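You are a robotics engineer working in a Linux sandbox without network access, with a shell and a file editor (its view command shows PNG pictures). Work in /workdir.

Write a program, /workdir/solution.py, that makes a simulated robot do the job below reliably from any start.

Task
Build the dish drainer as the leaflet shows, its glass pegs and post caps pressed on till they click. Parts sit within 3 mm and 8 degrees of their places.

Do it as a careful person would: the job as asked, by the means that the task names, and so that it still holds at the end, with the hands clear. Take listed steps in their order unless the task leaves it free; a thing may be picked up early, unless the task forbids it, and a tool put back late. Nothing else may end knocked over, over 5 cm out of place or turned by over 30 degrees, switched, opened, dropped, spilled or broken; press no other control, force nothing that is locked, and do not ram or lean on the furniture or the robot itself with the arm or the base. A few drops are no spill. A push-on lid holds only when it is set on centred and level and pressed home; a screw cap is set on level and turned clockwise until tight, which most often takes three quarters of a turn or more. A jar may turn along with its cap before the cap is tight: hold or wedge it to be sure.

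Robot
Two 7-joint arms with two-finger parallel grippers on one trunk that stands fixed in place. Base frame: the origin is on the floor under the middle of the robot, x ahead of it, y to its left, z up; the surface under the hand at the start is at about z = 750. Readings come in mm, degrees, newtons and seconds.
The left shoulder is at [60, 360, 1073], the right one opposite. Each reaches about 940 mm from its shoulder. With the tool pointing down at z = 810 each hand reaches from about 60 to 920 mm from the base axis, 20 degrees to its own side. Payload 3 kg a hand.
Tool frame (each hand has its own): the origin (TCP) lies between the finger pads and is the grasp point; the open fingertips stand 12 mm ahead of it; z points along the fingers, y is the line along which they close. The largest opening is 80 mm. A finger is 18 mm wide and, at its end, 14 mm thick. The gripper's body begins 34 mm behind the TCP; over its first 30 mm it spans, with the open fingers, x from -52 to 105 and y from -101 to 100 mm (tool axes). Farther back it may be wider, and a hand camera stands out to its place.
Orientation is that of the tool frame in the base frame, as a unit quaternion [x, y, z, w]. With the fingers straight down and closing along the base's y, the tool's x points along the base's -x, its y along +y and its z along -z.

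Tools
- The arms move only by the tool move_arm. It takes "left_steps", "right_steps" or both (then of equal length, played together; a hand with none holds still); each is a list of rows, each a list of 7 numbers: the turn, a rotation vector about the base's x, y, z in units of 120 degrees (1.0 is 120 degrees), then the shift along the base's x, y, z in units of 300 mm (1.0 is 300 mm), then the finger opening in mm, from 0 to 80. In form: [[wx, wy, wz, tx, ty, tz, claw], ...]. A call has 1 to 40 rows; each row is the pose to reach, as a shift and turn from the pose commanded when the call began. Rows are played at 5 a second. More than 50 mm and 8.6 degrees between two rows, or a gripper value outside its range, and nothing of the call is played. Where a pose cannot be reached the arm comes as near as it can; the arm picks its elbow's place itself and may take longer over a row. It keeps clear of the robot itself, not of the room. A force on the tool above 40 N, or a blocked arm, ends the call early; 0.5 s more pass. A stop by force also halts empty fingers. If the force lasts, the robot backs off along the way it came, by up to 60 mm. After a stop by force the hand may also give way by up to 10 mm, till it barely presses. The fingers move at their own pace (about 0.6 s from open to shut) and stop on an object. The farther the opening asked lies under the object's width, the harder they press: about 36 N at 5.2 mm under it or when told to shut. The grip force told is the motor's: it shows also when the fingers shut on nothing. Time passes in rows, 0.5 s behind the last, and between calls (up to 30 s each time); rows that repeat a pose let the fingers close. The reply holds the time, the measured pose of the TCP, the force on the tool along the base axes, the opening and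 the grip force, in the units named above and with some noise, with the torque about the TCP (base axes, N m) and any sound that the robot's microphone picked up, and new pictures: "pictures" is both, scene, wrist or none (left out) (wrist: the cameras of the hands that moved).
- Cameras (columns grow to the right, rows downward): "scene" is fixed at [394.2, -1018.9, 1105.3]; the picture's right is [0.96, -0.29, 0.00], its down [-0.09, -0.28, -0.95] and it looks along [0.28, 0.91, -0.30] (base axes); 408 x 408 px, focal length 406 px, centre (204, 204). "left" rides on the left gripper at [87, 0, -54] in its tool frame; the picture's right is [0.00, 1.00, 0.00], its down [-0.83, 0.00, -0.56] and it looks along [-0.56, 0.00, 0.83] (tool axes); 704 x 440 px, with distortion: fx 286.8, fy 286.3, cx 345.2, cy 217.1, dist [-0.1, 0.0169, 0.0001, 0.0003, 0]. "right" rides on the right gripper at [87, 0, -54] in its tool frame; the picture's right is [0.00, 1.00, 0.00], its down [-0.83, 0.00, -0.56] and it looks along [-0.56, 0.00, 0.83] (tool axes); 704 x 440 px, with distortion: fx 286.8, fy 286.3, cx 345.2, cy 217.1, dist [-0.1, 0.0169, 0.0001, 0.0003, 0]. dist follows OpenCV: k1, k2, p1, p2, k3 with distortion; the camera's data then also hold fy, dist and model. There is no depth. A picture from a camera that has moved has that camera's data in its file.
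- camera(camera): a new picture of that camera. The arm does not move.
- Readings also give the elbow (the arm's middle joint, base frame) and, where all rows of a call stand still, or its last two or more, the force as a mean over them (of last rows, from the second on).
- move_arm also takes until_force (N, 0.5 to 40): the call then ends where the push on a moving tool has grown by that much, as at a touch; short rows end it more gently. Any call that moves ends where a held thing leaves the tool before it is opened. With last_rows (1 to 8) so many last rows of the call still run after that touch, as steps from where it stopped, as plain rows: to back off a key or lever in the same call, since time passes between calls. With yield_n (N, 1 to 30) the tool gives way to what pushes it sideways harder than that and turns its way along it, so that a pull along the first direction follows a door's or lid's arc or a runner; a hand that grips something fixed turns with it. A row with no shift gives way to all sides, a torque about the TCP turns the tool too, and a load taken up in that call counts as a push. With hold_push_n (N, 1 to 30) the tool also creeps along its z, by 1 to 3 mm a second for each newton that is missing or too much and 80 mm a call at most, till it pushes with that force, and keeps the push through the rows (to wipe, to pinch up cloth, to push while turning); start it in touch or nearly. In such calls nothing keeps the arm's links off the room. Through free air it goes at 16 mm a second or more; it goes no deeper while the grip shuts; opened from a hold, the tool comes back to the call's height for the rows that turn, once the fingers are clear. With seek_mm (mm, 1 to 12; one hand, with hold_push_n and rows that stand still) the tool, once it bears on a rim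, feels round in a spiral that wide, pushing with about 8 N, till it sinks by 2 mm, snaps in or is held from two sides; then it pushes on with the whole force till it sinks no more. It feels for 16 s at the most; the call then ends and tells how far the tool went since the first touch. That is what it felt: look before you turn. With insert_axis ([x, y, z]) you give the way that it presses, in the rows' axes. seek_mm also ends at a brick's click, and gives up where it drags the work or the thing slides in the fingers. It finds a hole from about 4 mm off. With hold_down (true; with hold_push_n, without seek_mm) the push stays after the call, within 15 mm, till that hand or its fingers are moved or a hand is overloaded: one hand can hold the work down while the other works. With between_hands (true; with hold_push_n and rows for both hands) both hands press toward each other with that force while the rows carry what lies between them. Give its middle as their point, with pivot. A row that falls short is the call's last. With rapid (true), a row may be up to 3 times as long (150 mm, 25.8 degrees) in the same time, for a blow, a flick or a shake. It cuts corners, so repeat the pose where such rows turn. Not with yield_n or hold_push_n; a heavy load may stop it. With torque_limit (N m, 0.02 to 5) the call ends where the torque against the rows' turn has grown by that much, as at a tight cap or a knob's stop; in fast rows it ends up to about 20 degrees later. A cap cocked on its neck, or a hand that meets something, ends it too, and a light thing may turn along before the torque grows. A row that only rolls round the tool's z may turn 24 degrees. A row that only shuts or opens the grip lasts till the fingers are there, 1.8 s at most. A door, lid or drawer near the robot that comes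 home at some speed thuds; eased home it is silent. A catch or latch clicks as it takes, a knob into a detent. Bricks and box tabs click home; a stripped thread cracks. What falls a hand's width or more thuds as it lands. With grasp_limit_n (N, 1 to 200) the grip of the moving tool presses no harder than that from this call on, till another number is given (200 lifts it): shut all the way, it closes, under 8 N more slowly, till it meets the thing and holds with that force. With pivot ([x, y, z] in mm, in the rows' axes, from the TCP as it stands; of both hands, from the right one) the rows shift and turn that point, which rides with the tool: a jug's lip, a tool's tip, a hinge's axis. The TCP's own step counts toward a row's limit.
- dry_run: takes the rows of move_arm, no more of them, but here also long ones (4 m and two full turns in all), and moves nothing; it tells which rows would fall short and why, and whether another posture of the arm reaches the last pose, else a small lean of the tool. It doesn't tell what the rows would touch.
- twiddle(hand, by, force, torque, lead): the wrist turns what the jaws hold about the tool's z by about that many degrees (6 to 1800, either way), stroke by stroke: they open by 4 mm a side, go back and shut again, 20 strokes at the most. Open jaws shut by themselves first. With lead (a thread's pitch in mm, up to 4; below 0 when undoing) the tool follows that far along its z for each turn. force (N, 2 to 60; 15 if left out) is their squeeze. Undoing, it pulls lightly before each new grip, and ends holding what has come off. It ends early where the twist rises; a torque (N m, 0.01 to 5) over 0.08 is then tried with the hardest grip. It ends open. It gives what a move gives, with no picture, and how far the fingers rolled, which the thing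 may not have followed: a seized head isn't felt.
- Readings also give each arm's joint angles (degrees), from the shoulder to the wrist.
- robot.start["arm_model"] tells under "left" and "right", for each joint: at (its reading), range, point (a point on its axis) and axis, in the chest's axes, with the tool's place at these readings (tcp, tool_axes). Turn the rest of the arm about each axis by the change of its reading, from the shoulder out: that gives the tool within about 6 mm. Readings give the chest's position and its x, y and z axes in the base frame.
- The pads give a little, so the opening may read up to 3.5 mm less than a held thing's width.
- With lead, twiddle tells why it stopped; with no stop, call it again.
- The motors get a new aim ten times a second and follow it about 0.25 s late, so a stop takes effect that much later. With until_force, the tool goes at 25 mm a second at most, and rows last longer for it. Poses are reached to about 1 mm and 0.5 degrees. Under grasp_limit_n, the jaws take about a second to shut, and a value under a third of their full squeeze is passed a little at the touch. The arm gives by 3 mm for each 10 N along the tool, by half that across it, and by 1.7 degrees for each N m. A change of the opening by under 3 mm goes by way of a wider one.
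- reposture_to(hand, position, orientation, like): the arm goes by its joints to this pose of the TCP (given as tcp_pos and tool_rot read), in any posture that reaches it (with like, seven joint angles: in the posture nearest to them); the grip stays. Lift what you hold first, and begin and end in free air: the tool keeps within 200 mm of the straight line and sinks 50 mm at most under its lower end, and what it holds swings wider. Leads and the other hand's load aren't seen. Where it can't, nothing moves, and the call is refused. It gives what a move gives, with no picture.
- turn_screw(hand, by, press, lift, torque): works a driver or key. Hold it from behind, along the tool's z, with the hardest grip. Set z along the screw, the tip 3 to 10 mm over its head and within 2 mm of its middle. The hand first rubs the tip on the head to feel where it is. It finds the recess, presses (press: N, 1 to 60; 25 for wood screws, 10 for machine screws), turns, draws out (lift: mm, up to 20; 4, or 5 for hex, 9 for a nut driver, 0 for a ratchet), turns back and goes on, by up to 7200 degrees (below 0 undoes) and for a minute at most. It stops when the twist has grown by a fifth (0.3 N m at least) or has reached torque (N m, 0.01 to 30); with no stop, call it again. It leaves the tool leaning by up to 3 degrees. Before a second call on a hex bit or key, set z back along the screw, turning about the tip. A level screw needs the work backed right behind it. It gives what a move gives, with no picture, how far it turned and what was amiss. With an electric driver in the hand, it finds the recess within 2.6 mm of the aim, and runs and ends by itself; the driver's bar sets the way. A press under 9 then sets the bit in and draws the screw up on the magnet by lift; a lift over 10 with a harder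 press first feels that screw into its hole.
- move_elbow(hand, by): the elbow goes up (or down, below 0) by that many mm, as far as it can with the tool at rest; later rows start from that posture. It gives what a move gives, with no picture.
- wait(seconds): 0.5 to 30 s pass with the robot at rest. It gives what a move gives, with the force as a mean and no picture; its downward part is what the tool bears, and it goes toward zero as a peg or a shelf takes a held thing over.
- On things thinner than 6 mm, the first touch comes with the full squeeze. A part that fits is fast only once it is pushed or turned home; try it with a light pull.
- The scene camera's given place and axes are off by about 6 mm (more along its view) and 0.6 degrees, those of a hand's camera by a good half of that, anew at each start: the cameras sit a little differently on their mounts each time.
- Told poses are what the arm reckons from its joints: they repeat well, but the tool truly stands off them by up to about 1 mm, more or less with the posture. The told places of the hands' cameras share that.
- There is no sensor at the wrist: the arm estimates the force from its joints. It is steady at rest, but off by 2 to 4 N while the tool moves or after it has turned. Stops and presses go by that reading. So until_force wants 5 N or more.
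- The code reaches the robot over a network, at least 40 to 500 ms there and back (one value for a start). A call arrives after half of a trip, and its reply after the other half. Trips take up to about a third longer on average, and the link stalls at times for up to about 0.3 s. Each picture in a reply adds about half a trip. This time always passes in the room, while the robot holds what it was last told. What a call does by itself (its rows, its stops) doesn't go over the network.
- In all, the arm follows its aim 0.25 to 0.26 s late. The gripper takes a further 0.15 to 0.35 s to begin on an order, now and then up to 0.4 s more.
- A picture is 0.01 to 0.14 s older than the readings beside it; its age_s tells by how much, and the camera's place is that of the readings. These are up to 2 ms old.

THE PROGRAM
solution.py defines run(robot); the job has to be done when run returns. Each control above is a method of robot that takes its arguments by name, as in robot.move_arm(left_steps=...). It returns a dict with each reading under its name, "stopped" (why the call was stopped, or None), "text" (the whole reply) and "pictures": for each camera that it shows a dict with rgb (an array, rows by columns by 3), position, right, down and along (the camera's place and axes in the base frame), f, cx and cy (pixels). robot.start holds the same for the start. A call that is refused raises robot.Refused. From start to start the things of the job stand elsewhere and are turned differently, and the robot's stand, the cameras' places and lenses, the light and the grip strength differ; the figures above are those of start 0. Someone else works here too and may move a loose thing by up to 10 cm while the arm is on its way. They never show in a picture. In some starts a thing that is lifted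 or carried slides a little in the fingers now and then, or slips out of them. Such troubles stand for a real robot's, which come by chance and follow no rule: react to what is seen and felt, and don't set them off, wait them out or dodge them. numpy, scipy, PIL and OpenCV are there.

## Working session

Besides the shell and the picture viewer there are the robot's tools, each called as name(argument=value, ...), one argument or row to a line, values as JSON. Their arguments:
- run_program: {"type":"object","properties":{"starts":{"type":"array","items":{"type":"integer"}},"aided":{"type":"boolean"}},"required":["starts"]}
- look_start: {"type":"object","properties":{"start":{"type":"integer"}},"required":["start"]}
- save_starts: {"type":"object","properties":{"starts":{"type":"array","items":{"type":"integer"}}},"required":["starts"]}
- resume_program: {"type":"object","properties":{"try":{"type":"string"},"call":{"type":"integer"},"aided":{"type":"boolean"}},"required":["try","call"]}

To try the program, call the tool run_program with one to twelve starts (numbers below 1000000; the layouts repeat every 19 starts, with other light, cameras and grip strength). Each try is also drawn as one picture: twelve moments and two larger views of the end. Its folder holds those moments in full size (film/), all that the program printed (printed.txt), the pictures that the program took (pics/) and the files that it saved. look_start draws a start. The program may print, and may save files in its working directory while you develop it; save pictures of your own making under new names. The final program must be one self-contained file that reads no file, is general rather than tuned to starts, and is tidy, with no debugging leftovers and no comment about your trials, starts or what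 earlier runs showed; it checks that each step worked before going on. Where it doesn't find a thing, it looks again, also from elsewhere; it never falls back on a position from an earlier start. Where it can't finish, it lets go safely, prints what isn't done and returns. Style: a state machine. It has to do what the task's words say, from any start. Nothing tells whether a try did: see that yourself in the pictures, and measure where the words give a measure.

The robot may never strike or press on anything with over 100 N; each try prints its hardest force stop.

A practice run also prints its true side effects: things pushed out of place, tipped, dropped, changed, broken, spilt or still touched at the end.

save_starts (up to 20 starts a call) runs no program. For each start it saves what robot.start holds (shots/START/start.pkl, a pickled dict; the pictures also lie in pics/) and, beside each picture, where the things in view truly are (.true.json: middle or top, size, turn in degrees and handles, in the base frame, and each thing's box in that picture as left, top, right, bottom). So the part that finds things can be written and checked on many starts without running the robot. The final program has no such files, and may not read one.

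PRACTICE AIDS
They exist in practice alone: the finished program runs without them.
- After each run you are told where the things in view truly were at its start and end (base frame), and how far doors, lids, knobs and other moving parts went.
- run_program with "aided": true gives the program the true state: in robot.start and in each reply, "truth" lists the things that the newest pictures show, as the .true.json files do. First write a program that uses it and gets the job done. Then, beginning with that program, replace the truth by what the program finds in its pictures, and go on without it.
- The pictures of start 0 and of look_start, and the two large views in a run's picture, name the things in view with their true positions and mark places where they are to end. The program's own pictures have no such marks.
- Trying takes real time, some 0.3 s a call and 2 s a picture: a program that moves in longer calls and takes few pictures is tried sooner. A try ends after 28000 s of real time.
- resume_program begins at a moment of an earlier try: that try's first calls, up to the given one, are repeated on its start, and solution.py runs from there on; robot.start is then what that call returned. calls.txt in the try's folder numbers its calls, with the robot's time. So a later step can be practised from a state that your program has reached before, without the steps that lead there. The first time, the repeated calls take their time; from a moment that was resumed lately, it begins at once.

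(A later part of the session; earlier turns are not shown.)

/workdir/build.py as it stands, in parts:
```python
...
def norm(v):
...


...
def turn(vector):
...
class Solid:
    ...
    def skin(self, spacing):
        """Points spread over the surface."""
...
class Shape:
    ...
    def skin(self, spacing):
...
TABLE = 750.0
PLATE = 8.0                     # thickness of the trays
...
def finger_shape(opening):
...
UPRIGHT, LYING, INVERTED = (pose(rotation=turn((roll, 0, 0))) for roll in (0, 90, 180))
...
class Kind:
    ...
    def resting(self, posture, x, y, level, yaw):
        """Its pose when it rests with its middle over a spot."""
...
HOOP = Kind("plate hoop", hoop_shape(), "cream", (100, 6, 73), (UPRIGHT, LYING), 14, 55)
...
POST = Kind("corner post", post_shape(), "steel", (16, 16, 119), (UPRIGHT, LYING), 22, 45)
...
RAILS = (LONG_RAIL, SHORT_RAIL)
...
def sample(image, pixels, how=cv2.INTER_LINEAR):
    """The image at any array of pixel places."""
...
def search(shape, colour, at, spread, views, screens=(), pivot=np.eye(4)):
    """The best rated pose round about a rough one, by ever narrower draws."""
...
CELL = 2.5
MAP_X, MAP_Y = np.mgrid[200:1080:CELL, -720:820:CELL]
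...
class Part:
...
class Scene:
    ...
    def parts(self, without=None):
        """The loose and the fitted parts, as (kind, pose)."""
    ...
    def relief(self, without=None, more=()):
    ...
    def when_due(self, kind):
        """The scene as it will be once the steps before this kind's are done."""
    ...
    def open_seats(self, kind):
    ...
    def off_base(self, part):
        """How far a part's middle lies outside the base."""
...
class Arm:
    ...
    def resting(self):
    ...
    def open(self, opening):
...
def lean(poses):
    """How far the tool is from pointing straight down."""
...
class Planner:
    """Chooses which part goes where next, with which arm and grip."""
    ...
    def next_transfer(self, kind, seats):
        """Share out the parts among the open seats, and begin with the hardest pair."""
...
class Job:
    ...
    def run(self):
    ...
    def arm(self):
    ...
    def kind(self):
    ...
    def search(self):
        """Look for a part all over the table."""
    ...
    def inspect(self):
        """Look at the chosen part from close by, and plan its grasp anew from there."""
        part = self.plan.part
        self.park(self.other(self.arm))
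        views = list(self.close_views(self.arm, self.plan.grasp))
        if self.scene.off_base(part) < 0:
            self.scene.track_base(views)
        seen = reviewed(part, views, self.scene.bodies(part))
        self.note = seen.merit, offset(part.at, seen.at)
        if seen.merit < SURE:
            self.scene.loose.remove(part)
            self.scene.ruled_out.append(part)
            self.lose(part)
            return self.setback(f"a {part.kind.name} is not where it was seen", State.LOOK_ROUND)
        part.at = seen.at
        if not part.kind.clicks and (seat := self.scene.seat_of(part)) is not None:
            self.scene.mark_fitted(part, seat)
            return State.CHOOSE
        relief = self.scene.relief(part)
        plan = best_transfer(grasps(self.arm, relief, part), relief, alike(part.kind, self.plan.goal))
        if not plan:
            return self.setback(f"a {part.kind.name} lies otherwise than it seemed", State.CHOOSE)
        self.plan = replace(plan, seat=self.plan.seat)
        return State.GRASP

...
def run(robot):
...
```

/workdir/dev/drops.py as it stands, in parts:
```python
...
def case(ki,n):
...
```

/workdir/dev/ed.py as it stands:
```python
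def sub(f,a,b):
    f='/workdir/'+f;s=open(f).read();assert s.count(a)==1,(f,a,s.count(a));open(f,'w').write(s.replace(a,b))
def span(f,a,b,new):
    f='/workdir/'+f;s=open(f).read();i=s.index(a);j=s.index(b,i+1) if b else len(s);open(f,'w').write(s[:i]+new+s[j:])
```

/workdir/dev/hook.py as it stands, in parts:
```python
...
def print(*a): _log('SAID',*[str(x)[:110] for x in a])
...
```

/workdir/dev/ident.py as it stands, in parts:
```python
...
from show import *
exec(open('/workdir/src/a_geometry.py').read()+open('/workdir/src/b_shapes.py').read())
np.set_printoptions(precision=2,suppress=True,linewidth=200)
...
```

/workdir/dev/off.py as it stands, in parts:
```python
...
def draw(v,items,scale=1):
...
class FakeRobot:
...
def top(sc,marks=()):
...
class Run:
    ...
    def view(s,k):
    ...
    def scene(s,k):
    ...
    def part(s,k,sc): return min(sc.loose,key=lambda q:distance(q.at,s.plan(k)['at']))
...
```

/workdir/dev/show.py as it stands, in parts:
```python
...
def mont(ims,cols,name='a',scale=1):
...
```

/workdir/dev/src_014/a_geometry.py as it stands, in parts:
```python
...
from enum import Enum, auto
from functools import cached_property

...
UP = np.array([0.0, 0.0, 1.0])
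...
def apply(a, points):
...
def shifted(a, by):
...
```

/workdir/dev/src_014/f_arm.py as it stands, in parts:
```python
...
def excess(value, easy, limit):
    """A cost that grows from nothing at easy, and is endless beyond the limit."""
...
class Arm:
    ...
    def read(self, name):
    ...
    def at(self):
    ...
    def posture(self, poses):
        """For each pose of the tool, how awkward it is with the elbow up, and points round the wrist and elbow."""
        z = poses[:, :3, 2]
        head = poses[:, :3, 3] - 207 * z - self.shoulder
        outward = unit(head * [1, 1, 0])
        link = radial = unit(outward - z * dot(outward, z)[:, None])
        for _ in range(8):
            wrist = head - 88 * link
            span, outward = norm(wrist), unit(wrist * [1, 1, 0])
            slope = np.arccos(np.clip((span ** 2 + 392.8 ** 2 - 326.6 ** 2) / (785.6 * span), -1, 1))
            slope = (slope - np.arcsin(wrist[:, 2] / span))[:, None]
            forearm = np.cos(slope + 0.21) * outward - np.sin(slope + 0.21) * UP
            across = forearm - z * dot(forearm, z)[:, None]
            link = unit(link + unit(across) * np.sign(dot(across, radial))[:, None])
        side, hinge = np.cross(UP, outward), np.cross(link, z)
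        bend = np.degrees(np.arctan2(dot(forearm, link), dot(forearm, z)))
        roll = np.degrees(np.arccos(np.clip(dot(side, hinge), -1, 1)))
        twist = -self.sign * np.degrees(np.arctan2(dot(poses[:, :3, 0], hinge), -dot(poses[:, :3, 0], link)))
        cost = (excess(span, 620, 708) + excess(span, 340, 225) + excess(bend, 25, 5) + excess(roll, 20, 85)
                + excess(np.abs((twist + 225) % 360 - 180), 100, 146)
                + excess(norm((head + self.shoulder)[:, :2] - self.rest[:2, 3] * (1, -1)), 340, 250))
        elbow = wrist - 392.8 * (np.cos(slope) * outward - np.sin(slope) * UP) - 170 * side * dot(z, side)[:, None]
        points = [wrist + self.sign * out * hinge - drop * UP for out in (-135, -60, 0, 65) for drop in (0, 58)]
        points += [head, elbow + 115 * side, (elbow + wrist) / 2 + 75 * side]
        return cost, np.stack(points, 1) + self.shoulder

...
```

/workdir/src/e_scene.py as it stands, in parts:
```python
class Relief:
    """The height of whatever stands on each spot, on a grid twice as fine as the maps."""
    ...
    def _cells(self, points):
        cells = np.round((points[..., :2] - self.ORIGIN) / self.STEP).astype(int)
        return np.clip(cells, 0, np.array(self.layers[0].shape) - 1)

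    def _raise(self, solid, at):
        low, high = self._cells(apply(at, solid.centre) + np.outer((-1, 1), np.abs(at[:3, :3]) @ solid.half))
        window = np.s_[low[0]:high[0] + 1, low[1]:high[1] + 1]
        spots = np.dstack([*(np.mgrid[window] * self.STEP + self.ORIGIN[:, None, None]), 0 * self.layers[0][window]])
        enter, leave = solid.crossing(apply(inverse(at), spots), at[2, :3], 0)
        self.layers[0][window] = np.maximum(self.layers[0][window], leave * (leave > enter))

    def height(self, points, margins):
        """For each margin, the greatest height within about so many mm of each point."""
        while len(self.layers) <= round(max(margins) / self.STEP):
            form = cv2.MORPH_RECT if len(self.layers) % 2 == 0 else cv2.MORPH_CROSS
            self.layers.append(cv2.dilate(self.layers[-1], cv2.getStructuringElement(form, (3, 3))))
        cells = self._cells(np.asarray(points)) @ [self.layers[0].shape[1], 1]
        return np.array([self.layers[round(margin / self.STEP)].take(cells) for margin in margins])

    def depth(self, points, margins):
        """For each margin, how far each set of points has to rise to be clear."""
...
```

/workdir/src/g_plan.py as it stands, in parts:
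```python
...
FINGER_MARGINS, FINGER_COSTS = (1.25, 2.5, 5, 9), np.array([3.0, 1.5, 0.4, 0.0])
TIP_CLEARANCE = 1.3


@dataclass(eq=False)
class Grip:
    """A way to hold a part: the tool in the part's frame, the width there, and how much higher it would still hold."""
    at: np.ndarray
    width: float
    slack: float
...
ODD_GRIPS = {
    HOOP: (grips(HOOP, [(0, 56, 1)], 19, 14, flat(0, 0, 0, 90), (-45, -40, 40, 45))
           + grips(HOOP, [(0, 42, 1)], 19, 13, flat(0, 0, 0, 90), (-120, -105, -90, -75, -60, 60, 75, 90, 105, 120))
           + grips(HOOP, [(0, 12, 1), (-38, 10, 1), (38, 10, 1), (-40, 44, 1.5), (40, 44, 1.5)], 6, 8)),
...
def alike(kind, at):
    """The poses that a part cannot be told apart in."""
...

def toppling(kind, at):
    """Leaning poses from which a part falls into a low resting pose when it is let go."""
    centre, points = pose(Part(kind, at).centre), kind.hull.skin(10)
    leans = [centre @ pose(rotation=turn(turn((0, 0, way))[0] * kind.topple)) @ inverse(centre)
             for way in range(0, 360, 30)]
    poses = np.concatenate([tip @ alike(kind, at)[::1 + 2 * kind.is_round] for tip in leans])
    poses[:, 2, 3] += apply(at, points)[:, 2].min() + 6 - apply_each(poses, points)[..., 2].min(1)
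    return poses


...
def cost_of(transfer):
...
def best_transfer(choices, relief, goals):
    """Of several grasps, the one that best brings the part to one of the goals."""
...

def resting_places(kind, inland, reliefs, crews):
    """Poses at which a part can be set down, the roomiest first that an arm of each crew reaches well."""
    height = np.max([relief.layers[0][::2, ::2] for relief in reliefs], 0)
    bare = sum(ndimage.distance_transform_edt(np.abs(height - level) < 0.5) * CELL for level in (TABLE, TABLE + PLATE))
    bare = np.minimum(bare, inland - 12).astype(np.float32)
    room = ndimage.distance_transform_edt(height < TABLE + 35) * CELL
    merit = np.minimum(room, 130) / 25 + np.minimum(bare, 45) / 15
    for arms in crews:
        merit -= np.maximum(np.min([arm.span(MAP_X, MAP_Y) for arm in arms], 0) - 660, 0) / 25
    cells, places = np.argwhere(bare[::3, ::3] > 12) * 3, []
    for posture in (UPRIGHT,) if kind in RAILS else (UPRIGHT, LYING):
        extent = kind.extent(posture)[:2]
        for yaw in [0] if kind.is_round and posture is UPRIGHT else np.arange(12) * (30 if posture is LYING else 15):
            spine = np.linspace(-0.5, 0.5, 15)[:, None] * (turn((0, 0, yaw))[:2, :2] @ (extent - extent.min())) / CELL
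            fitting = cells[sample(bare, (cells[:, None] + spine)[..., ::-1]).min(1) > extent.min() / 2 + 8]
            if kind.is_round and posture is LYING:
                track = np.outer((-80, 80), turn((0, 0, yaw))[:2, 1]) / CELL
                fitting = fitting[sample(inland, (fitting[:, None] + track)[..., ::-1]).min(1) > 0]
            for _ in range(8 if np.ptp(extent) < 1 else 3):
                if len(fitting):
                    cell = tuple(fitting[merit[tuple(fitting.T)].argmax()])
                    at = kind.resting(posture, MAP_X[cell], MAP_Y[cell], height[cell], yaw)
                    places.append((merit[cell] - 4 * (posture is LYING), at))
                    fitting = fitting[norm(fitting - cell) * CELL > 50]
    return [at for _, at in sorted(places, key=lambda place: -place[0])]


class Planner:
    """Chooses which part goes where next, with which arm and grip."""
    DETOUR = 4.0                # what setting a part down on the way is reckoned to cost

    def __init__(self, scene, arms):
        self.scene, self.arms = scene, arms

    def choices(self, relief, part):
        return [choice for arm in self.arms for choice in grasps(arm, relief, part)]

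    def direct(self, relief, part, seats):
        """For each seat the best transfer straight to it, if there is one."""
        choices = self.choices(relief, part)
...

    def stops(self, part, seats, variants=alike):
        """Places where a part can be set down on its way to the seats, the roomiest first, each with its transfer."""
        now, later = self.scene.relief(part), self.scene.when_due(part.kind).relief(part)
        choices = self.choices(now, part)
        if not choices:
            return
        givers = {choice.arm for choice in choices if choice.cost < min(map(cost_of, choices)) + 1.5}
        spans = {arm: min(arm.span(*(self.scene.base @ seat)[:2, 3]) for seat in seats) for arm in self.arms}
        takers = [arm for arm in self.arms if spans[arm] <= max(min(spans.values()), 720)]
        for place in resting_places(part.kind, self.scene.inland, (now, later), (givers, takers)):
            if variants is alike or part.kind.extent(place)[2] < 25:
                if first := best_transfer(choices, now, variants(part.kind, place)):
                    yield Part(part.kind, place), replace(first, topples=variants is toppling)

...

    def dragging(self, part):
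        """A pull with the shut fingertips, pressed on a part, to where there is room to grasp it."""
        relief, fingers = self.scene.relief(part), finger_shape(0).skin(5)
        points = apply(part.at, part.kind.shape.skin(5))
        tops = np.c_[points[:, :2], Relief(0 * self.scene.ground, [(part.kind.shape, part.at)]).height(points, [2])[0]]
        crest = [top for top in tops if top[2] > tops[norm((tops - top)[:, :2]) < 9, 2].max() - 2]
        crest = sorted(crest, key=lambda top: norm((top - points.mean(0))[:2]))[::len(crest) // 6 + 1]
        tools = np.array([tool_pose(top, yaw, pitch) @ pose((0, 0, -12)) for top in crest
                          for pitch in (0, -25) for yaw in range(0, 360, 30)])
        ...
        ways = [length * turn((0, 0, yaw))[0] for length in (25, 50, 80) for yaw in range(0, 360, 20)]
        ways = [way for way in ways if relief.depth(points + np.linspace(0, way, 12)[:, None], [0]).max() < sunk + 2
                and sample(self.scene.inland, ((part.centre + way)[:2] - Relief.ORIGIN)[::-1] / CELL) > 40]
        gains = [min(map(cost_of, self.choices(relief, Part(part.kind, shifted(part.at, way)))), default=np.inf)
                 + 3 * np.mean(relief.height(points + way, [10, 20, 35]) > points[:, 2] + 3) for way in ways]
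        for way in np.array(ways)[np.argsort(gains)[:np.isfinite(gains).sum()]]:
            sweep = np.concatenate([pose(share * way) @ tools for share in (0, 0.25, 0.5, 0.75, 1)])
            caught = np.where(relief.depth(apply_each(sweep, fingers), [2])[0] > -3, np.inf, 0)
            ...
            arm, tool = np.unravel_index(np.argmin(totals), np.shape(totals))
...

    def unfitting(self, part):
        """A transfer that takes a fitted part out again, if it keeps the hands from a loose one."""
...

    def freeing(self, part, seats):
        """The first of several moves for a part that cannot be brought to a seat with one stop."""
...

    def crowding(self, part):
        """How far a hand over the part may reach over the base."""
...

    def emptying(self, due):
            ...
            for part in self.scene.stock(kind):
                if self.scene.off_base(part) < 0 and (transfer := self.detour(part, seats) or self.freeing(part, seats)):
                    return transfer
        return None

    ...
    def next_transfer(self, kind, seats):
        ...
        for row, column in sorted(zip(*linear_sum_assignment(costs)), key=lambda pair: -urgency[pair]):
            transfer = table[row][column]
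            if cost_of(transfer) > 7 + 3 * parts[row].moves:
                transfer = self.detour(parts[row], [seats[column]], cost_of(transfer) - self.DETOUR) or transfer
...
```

View /workdir/view/a.png

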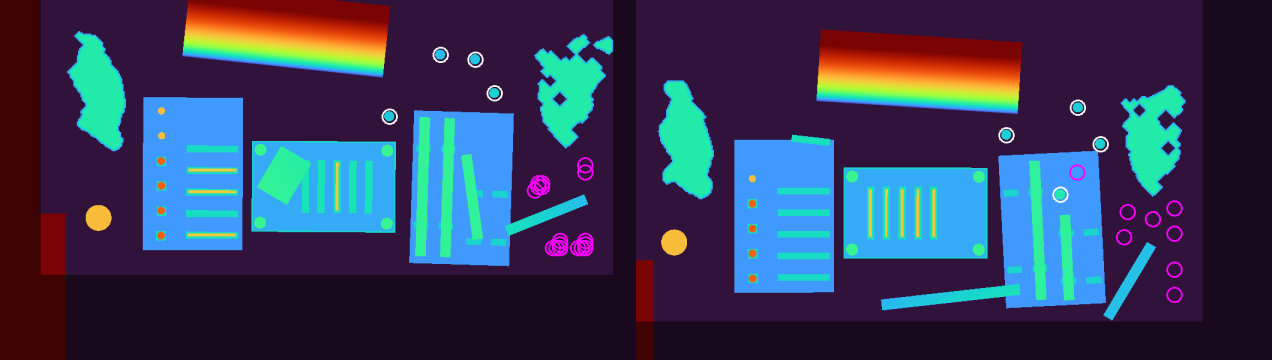

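```bash
cd /workdir/dev && export OMP_NUM_THREADS=1 && cat > t.py <<'E'
from ed import *
G='src/g_plan.py'
span(G,'def resting_places','class Planner','''def resting_places(kind, posture, inland, reliefs, crews):
    """Poses all over the table at which a part can be set down; first the roomy ones that each crew reaches well."""
    height = np.max([relief.layers[0][::2, ::2] for relief in reliefs], 0)
    bare = sum(ndimage.distance_transform_edt(np.abs(height - level) < 0.5) * CELL for level in (TABLE, TABLE + PLATE))
    bare = np.minimum(bare, inland - 20).astype(np.float32)
    room = ndimage.distance_transform_edt(height < TABLE + 35) * CELL
    merit = np.minimum(room, 130) / 25 + np.minimum(bare, 45) / 15 + np.minimum(inland, 120) / 50
    for arms in crews:
        merit -= np.maximum(np.min([arm.span(MAP_X, MAP_Y) for arm in arms], 0) - 660, 0) / 25
    cells, extent, places = np.argwhere(bare[::3, ::3] > 12) * 3, kind.extent(posture)[:2], []
    yaws = [0] if kind.is_round and posture is UPRIGHT else np.arange(12) * (30 if posture is LYING else 15)
    for yaw in yaws:
        spine = np.linspace(-0.5, 0.5, 15)[:, None] * (turn((0, 0, yaw))[:2, :2] @ (extent - extent.min())) / CELL
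        fitting = cells[sample(bare, (cells[:, None] + spine)[..., ::-1]).min(1) > 0.65 * extent.min() + 6]
        if kind.is_round and posture is LYING:
            track = np.outer((-100, 100), turn((0, 0, yaw))[:2, 1]) / CELL
            fitting = fitting[sample(inland, (fitting[:, None] + track)[..., ::-1]).min(1) > 0]
        while len(fitting):
            cell = tuple(fitting[merit[tuple(fitting.T)].argmax()])
            places.append((merit[cell], kind.resting(posture, MAP_X[cell], MAP_Y[cell], height[cell], yaw)))
            fitting = fitting[norm(fitting - cell) * CELL > 45 + 6 * len(yaws)]
    return [at for _, at in sorted(places, key=lambda place: -place[0])]


''')
span(G,'    def stops(self','    def dragging','''    def stops(self, part, seats, posture, variants):
        """Places where a part can be set down on its way to the seats, the roomiest first, each with its transfer."""
        now, later = self.scene.relief(part), self.scene.when_due(part.kind).relief(part)
        choices = self.choices(now, part)
        if not choices:
            return
        givers = {choice.arm for choice in choices if choice.cost < min(map(cost_of, choices)) + 1.5}
        spans = {arm: min(arm.span(*(self.scene.base @ seat)[:2, 3]) for seat in seats) for arm in self.arms}
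        takers = [arm for arm in self.arms if spans[arm] <= max(min(spans.values()), 720)]
        for place in resting_places(part.kind, posture, self.scene.inland, (now, later), (givers, takers)):
            if first := best_transfer(choices, now, variants(part.kind, place)):
                yield Part(part.kind, place), replace(first, topples=variants is toppling)

    def best_stop(self, part, seats, limit, posture, variants):
        """The best transfer to a place from which the part, once it is due, reaches a seat within a cost."""
        later, best = self.scene.when_due(part.kind).relief(part), None
        for weighed, (stop, first) in enumerate(itertools.islice(self.stops(part, seats, posture, variants), 40), 1):
            onward = min(map(cost_of, self.direct(later, stop, seats)))
            if posture is LYING and onward > self.AWKWARD:
                onward = min(onward, self.DETOUR + cost_of(self.best_stop(stop, seats, np.inf, UPRIGHT, alike)))
            first.cost = first.cost / 3 + onward
            if onward < limit and first.cost < cost_of(best):
                best = first
            if cost_of(best) < 1 + self.DETOUR * (posture is LYING) + weighed / 4:
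                break
        return best

    def detour(self, part, seats, limit=np.inf):
        """A transfer that stands a part elsewhere or, failing that, lays it down so that it can be stood up."""
        low = [posture for posture in (UPRIGHT, LYING)[:2 - (part.kind in RAILS)] if part.kind.extent(posture)[2] < 25]
        ways = [(UPRIGHT, alike), (LYING, alike)][:2 - (part.kind in RAILS)] + [(posture, toppling) for posture in low]
        for posture, variants in ways if part.tilt > 20 else ways[:1]:
            if transfer := self.best_stop(part, seats, limit, posture, variants):
                return transfer
        return None

''')
sub(G,'''        low = [posture for posture in (UPRIGHT, LYING)[:2 - (part.kind in RAILS)] if part.kind.extent(posture)[2] < 25]
        ways = [(UPRIGHT, alike), (LYING, alike)][:2 - (part.kind in RAILS)] + [(posture, toppling) for posture in low]
''','''        postures = (UPRIGHT,) if part.kind in RAILS else (UPRIGHT, LYING)
        ways = [(posture, alike) for posture in postures]
        ways += [(posture, toppling) for posture in postures if part.kind.extent(posture)[2] < 25]
''')
sub(G,'''is reckoned to cost
''','''is reckoned to cost
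    AWKWARD = 7.0               # the cost from which that is thought of
''')
sub(G,'if cost_of(transfer) > 7 + 3 * parts[row].moves:','if cost_of(transfer) > self.AWKWARD + 2 * parts[row].moves:')
span(G,'    def freeing(self','    def crowding','')
sub(G,'''                if self.scene.off_base(part) < 0 and (transfer := self.detour(part, seats) or self.freeing(part, seats)):
                    return transfer
''','''                if self.scene.off_base(part) < 0:
                    if transfer := self.detour(part, seats) or self.dragging(part) or self.unfitting(part):
                        return transfer
''')
span(G,'            transfer = table[row][column]',None,'''            part, transfer = parts[row], table[row][column]
            if cost_of(transfer) > self.AWKWARD + 2 * part.moves:
                transfer = self.detour(part, [seats[column]], cost_of(transfer) - self.DETOUR) or transfer
            if transfer := transfer or min(table[row], key=cost_of) or self.dragging(part) or self.unfitting(part):
                return transfer
        return None


''')
E
python t.py; time timeout 570 python drops.py 013 8 v 2>&1 | tail -30
```

```text
plate hoop 6 / 8 steps 6.5 tmax 296
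   hoop0 L [715, 190] h21 ob3: l4/50>40[U] l0/1>0 2s
   hoop1 L [501, 195] h20 ob40: l0/0>0[dragL] r0/0>0[dragL] r0/0>0[dragL] l0/0>0[dragL] l0/0>0[dragL] l0/0>0[dragL] l0/0>0[dragL] l0/0>0[dragL] l0/0>0[dragL] r0/0>0[dragL] l 296s
   hoop2 L [726, 82] h21 ob-85: l5/44>45[U] l0/1>0 2s
   hoop3 L [658, 82] h21 ob4: r8/30>25[TL] r3/50>40[U] ~hoopl ~hoopr r3/0>0 15s
   hoop4 L [709, -23] h22 ob-33: r0/0>0[dragL] r8/1>0[L] r3/50>40[U] ~hoopr ~hoopr r3/0>0 14s
   hoop5 L [659, 87] h22 ob-67: r13/1>55[TL] r6/46>45[U] ~hoopl ~hoopl ~hoopl r3/1>0 23s
   hoop6 L [819, 226] h8 ob105: l0/0>0[dragL] l0/0>0[dragL] l0/0>0[dragL] l0/0>0[dragL] l0/0>0[dragL] l0/0>0[dragL] l0/0>0[dragL] l0/0>0[dragL] l0/0>0[dragL] l0/0>0[dragL] l 51s
   hoop7 L [619, 307] h20 ob10: l14/16>49[TL] r6/51>40[U] l3/1>0 19s
glass peg 8 / 8 steps 3.2 tmax 124
    peg0 L [759, 235] h17 ob-34: l11/30>10[TL] r0/0>0[dragL] r11/28>30[L] r3/44>45[U] l1/0>0 124s
    peg1 L [724, 173] h20 ob78: l9/1>0[L] r4/30>60[U] r1/1>0 32s
    peg2 L [732, 315] h8 ob68: l5/31>60[U] r0/2>0 4s
    peg3 L [642, 227] h20 ob211: r5/29>60[U] ~ pegl r0/1>0 6s
    peg4 L [695, 429] h20 ob131: l3/30>60[U] l0/1>0 5s
    peg5 L [690, 81] h19 ob-34: ~hoopl[U] ~hoopl[U] r8/15>15[L] ~hoopl ~hoopl r2/46>45[U] r0/0>0 43s
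    peg6 L [701, 430] h20 ob168: l3/44>45[U] l1/1>0 5s
    peg7 L [698, 409] h8 ob115: l3/45>45[U] l0/1>0 6s
corner post 8 / 8 steps 2.6 tmax 52
   post0 L [695, 250] h20 ob111: l8/1>1[L] l3/46>45[U] r0/1>0 34s
   post1 L [552, 429] h20 ob339: l3/31>60[U] r0/1>0 3s
   post2 L [571, -170] h-0 ob28: r0/0>0[dragL] r9/0>0[L] r8/45>45 52s
   post3 L [694, 288] h20 ob103: l8/1>1[L] l4/29>60[U] l1/1>0 33s
   post4 L [478, 447] h20 ob245: l8/1>0[L] l9/45>45 17s
   post5 L [543, 353] h20 ob197: l7/0>0[L] l3/30>60[U] l0/1>0 21s
   post6 L [724, 354] h20 ob90: l4/31>60[U] l2/14>15 5s
   post7 L [680, 357] h19 ob217: l9/14>15[L] l2/45>45[U] r0/1>0 31s
real	7m11.632s
user	13m30.597s
sys	0m27.408s
```

```bash
cd /workdir/dev && export OMP_NUM_THREADS=1 && cat > t.py <<'E'
from drops import *
import cProfile,pstats
A=arms();ims=[]
for ki,n in ((0,1),(0,6)):
    sc,p,rng,o=case(ki,n);P=Planner(sc,A);rel=sc.relief(p);se=sc.open_seats(p.kind)
    up,ly=(resting_places(p.kind,po,sc.inland,(rel,),(A,)) for po in (UPRIGHT,LYING))
    print(o,[(c.arm.side[0],round(c.cost),round(lean(c.grasp))) for c in P.choices(rel,p)],len(up),len(ly),[len(list(P.stops(p,se,po,v))) for po,v in ((UPRIGHT,alike),(LYING,alike),(LYING,toppling))])
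    ims.append(top(sc,[Part(HOOP,x).centre for x in ly]))
mont(ims,2,scale=.6)
sc,p,rng,o=case(3,0);P=Planner(sc,A)
cProfile.run('P.next_transfer(POST,sc.open_seats(POST))','/tmp/pr');s=pstats.Stats('/tmp/pr')
print([(k[2],v[0],round(v[3],1)) for k,v in sorted(s.stats.items(),key=lambda a:-a[1][3])[3:22]])
E
python t.py
```

```text
hoop1 L [501, 195] h20 ob40: [('l', 1, 1), ('l', 2, 16), ('l', 3, 31), ('l', 2, 1), ('r', 2, 1), ('r', 2, 16), ('r', 4, 31), ('r', 3, 1)] 308 164 [0, 0, 52]
hoop6 L [819, 226] h8 ob105: [('l', 5, 0), ('l', 5, 15), ('l', 6, 15)] 282 122 [0, 2, 4]
[('detour', 1, 32.4), ('best_stop', 2, 32.4), ('choices', 67, 17.6), ('grasps', 134, 17.5), ('stops', 63, 16.7), ('direct', 54, 16.5), ('best_transfer', 1303, 13.2), ('release_cost', 4183, 12.5), ('depth', 13889, 9.5), ('hand_cost', 4317, 8.5), ('height', 13889, 8.0), ('_cells', 16201, 5.4), ('skin', 5255, 4.6), ('skin', 42040, 4.5), ('posture', 4317, 3.9), ('_wrapfunc', 435218, 3.5), ('clip', 409419, 3.5), ('swing', 36106, 2.9), ('apply_each', 9572, 2.6)]
```

View /workdir/view/a.png

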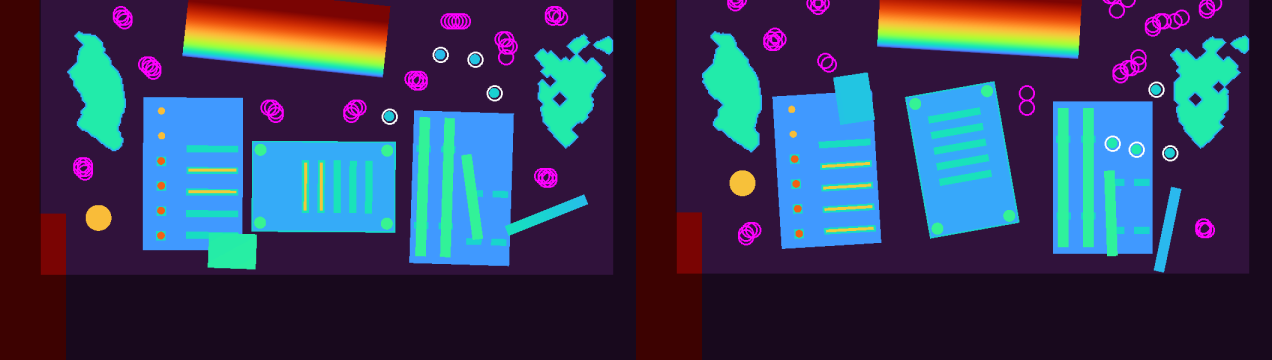

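```bash
cd /workdir/dev && export OMP_NUM_THREADS=1 && python - <<'E'
from off import *
import re
m=FakeRobot.start['arm_model']['right'];print(m['range'])
Q={'l':[],'r':[]}
for f in glob.glob('../runs/01[34]_*/trace.txt'):
    for l in open(f):
        Q[l.split()[2]].append([int(x) for x in re.search(r'q \((.*?)\)',l)[1].split()])
for h in Q: print(h,np.percentile(Q[h],[0,1,99,100],axis=0).T.round().tolist())
E
grep -h "choose" ../runs/01[34]_*/log.txt | awk '$(NF)>25 || $(NF-1)>25' | cut -c1-140 | head -20; grep -n -A12 "DOWN" ../runs/014_start4/log.txt | cut -c1-170 | head -8
```

```text
[[-164.0, 164.0], [-99.0, 99.0], [-164.0, 164.0], [6.0, 174.0], [-164.0, 164.0], [-33.0, 179.0], [-209.0, 119.0]]
l [[-145.0, -28.0, 52.0, 69.0], [-72.0, -62.0, 65.0, 76.0], [-56.0, -29.0, 39.0, 132.0], [22.0, 47.0, 170.0, 170.0], [-74.0, -40.0, 36.0, 44.0], [12.0, 18.0, 101.0, 131.0], [-186.0, -151.0, 95.0, 102.0]]
r [[-139.0, -18.0, 164.0, 164.0], [-83.0, -77.0, 66.0, 77.0], [-128.0, -98.0, 20.0, 141.0], [29.0, 47.0, 170.0, 170.0], [-72.0, -64.0, 28.0, 50.0], [10.0, 16.0, 114.0, 119.0], [-195.0, -148.0, 46.0, 75.0]]
choose  t181 8s  == post cap left 2.50 [826.4 132.7 760.4] -> [500.0 52.5 750.0] DOWN lean 26 45
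choose  t548 3s  == cutlery cup left 8.01 [507.5 187.5 777.0] -> [710.9 59.5 760.2] seat lean 60 30
choose  t659 2s  == cutlery cup left 6.76 [462.5 225.0 777.0] -> [655.6 58.6 759.8] seat lean 60 30
choose  t429 2s  == corner post left 4.19 [699.0 340.7 817.4] -> [806.8 -63.3 759.9] seat lean 30 30
choose  t681 3s  == short rail right 12.85 [535.8 -443.5 761.0] -> [485.0 210.0 750.0] DOWN lean 27 30
choose  t717 0s  == short rail left 9.17 [485.0 210.0 756.0] -> [790.2 10.6 856.7] seat lean 30 30
choose  t34 1s  == plate hoop left 6.25 [725.4 244.5 794.5] -> [783.9 16.1 759.8] seat lean 30 30
choose  t634 2s  == corner post left 4.89 [693.0 348.9 817.3] -> [831.0 -52.0 759.2] seat lean 30 30
choose  t418 2s  == cutlery cup left 4.69 [519.3 599.6 793.7] -> [605.8 8.1 760.0] seat lean 30 30
choose  t94 8s  == post cap right 2.71 [834.9 9.6 757.2] -> [605.0 -502.5 750.0] DOWN lean 30 30
choose  t692 0s  == corner post left 2.40 [632.3 193.1 822.2] -> [631.0 193.8 759.6] seat lean 15 29
choose  t476 0s  == cutlery cup left 8.90 [515.0 285.0 777.0] -> [754.9 198.1 759.5] seat lean 45 45
choose  t473 3s  == cutlery cup left 6.59 [507.5 187.5 777.0] -> [710.9 59.6 759.7] seat lean 60 30
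choose  t496 1s  == corner post left 3.90 [698.8 349.2 817.4] -> [741.6 -148.3 760.2] seat lean 30 30
choose  t954 3s  == post cap right 5.98 [915.2 -320.6 756.7] -> [760.7 114.6 869.3] seat lean 30 30
choose  t383 2s  == corner post left 4.19 [699.0 340.8 817.4] -> [806.8 -63.3 760.1] seat lean 30 30
choose  t691 3s  == short rail left 7.61 [680.0 -285.0 764.0] -> [770.0 262.5 758.0] DOWN lean 30 30
choose  t846 3s  == post cap right 5.61 [890.2 -388.5 758.7] -> [772.3 84.9 868.6] seat lean 30 30
choose  t35 1s  == plate hoop left 6.23 [725.4 244.5 794.5] -> [783.8 16.1 759.8] seat lean 30 30
choose  t418 1s  == corner post left 5.12 [692.9 348.8 817.3] -> [833.7 -52.2 759.3] seat lean 30 30
```

```bash
cd /workdir/dev && export OMP_NUM_THREADS=1 && cat > t.py <<'E'
from ed import *
import re
G='src/g_plan.py'
sub('src/f_arm.py','excess(bend, 25, 5)','3 * excess(bend, 25, -22)')
sub('src/a_geometry.py','import cached_property','import cache, cached_property')
sub(G,'''TIP_CLEARANCE = 1.3
''','''TIP_CLEARANCE = 1.3
STEEPEST = 67                   # how far the tool may lean


@cache
def finger_points(opening):
    return finger_shape(opening).skin(5)
''')
s=open('/workdir/'+G).read()
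s=re.sub(r'finger_shape\(([^()]*)\)\.skin\([59]\)(?!\n\n\n@data)',r'finger_points(\1)',s).replace('< 62','< STEEPEST').replace('0, 62)','0, STEEPEST)')
open('/workdir/'+G,'w').write(s)
sub(G,'(-45, -40, 40, 45))','(-65, -60, -45, -40, 40, 45, 60, 65))')
sub(G,'(-120, -105, -90, -75, -60, 60, 75, 90, 105, 120)','(-120, -105, -90, -75, 75, 90, 105, 120)')
sub(G,'''def toppling(kind, at):''','''def lowered(kind, at):
    """A low resting pose, and the same a little higher for fingers that reach below the part."""
    return np.concatenate([alike(kind, shifted(at, rise * UP)) for rise in (2, 10)])


def toppling(kind, at):''')
sub(G,'''        ways = [(posture, alike) for posture in postures]
        ways += [(posture, toppling) for posture in postures if part.kind.extent(posture)[2] < 25]
''','''        ways = list(zip(postures, (alike, lowered)))
        ways += [(posture, toppling) for posture in postures if part.kind.extent(posture)[2] < 25]
''')
sub(G,'''    bare = sum(ndimage.distance_transform_edt(np.abs(height - level) < 0.5) * CELL for level in (TABLE, TABLE + PLATE))
''','''    levels = [TABLE, TABLE + PLATE]
    if kind is HOOP and posture is LYING:       # it also lies across empty slots
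        height, levels = ndimage.grey_closing(height, 15), levels + [TABLE + 21]
    bare = sum(ndimage.distance_transform_edt(np.abs(height - level) < 1.5) * CELL for level in levels)
''')
sub(G,'''        for way in np.array(ways)[np.argsort(gains)[:np.isfinite(gains).sum()]]:
''','''        for way in np.array(ways)[np.argsort(gains)[:np.sum(np.array(gains) + 1 < gains[0])]]:
''')
sub(G,'''        ways = [way for way in ways if relief.depth(points + np.linspace(0, way, 12)[:, None], [0]).max() < sunk + 2
                and sample(self.scene.inland, ((part.centre + way)[:2] - Relief.ORIGIN)[::-1] / CELL) > 40]
''','''        ways = [0 * UP] + [way for way in ways
                           if relief.depth(points + np.linspace(0, way, 12)[:, None], [0]).max() < sunk + 2
                           and sample(self.scene.inland, ((part.centre + way)[:2] - Relief.ORIGIN)[::-1] / CELL) > 40]
''')
S='src/e_scene.py'
sub(S,'''        cells = np.round((points[..., :2] - self.ORIGIN) / self.STEP).astype(int)
        return np.clip(cells, 0, np.array(self.layers[0].shape) - 1)
''','''        return [((points[..., k] - self.ORIGIN[k]) / self.STEP + 0.5).astype(int).clip(0, size - 1)
                for k, size in enumerate(self.layers[0].shape)]
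''')
sub(S,'''        low, high = self._cells(apply(at, solid.centre) + np.outer((-1, 1), np.abs(at[:3, :3]) @ solid.half))
        window = np.s_[low[0]:high[0] + 1, low[1]:high[1] + 1]
''','''        corners = apply(at, solid.centre) + np.outer((-1, 1), np.abs(at[:3, :3]) @ solid.half)
        window = tuple(slice(low, high + 1) for low, high in self._cells(corners))
''')
sub(S,'''        cells = self._cells(np.asarray(points)) @ [self.layers[0].shape[1], 1]
''','''        rows, columns = self._cells(np.asarray(points))
        cells = rows * self.layers[0].shape[1] + columns
''')
E
python t.py; grep -n "finger_points\|finger_shape" ../src/g_plan.py | head -4; time timeout 570 python drops.py 0 14 v 2>&1 | tail -30
```

```text
10:def finger_points(opening):
11:    return finger_shape(opening).skin(5)
100:    clear = relief.depth(apply_each(poses, finger_points(width + 8)), FINGER_MARGINS) < -0.5
133:        points = apply_each(np.array([level for _, _, level in group]), finger_points(width + 2 * gap))
plate hoop 13 / 14 steps 3.9 tmax 31
   hoop0 L [715, 190] h21 ob3: l4/50>40[U] l0/1>0 2s
   hoop1 L [501, 195] h20 ob40: r11/1>0[L] r6/26>65[U] ~hoopl ~hoopl r3/0>0 22s
   hoop2 L [726, 82] h21 ob-85: r5/29>60[U] l0/1>0 2s
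   hoop3 L [658, 82] h21 ob4: r7/0>0[L] r2/50>40[U] ~hoopl ~hoopr r3/0>0 10s
   hoop4 L [709, -23] h22 ob-33: r0/0>0[dragL] r8/1>0[L] r10/50>40 10s
   hoop5 L [659, 87] h22 ob-67: r12/1>0[L] r6/46>45[U] ~hoopl ~hoopl ~hoopl r3/1>0 18s
   hoop6 L [819, 226] h8 ob105: l0/0>0[dragL] ~hoopr ~hoopr ~hoopl ~hoopl NONE 24s
   hoop7 L [619, 307] h20 ob10: l15/16>15[L] r10/1>0[L] r10/50>40 21s
   hoop8 L [455, 142] h18 ob54: l0/0>0[dragL] r11/2>0[L] r10/51>40 16s
   hoop9 L [641, 389] h20 ob91: l6/49>40[U] l3/0>0 2s
   hoop10 L [627, 79] h22 ob-76: l0/0>0[dragL] r12/1>0[L] r6/25>65[U] ~hoopl ~hoopl ~hoopl r3/1>0 21s
   hoop11 L [680, 325] h20 ob28: l0/0>0[dragL] l13/0>0[L] r7/25>65[U] ~hoopl l3/0>0 6s
   hoop12 L [698, 169] h21 ob-42: l7/25>65[U] l3/0>0 2s
   hoop13 L [607, 195] h20 ob49: l14/1>0[L] r10/1>0[L] r5/46>45[U] r3/0>0 31s
real	1m47.977s
user	2m59.491s
sys	0m10.064s
```

```bash
cd /workdir/dev && export OMP_NUM_THREADS=1 && (timeout 1500 python drops.py 2456 10 v > /tmp/drops.txt 2>&1 &) ; cat > t.py <<'E'
from off import *
R=Run('014_start18');ims=[]
for k in (59,74):
    v=R.view(k);b=v.tone[...,2];th=b-cv2.morphologyEx(b,cv2.MORPH_OPEN,cv2.getStructuringElement(cv2.MORPH_ELLIPSE,(27,27)))
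    low,high=np.array(((-0.30,-0.07),(0.15,0.46))).T+v.camera.wood
    g=np.clip(.5+np.minimum(v.chroma-low,high-v.chroma).min(-1)/.05,0,1)
    ims+=[draw(v,[]),(255*g*np.clip(th/.12,0,1)).astype(np.uint8)[::-1,::-1]]
mont(ims,2,scale=.8)
E
python t.py
```

```text
(no output)
```

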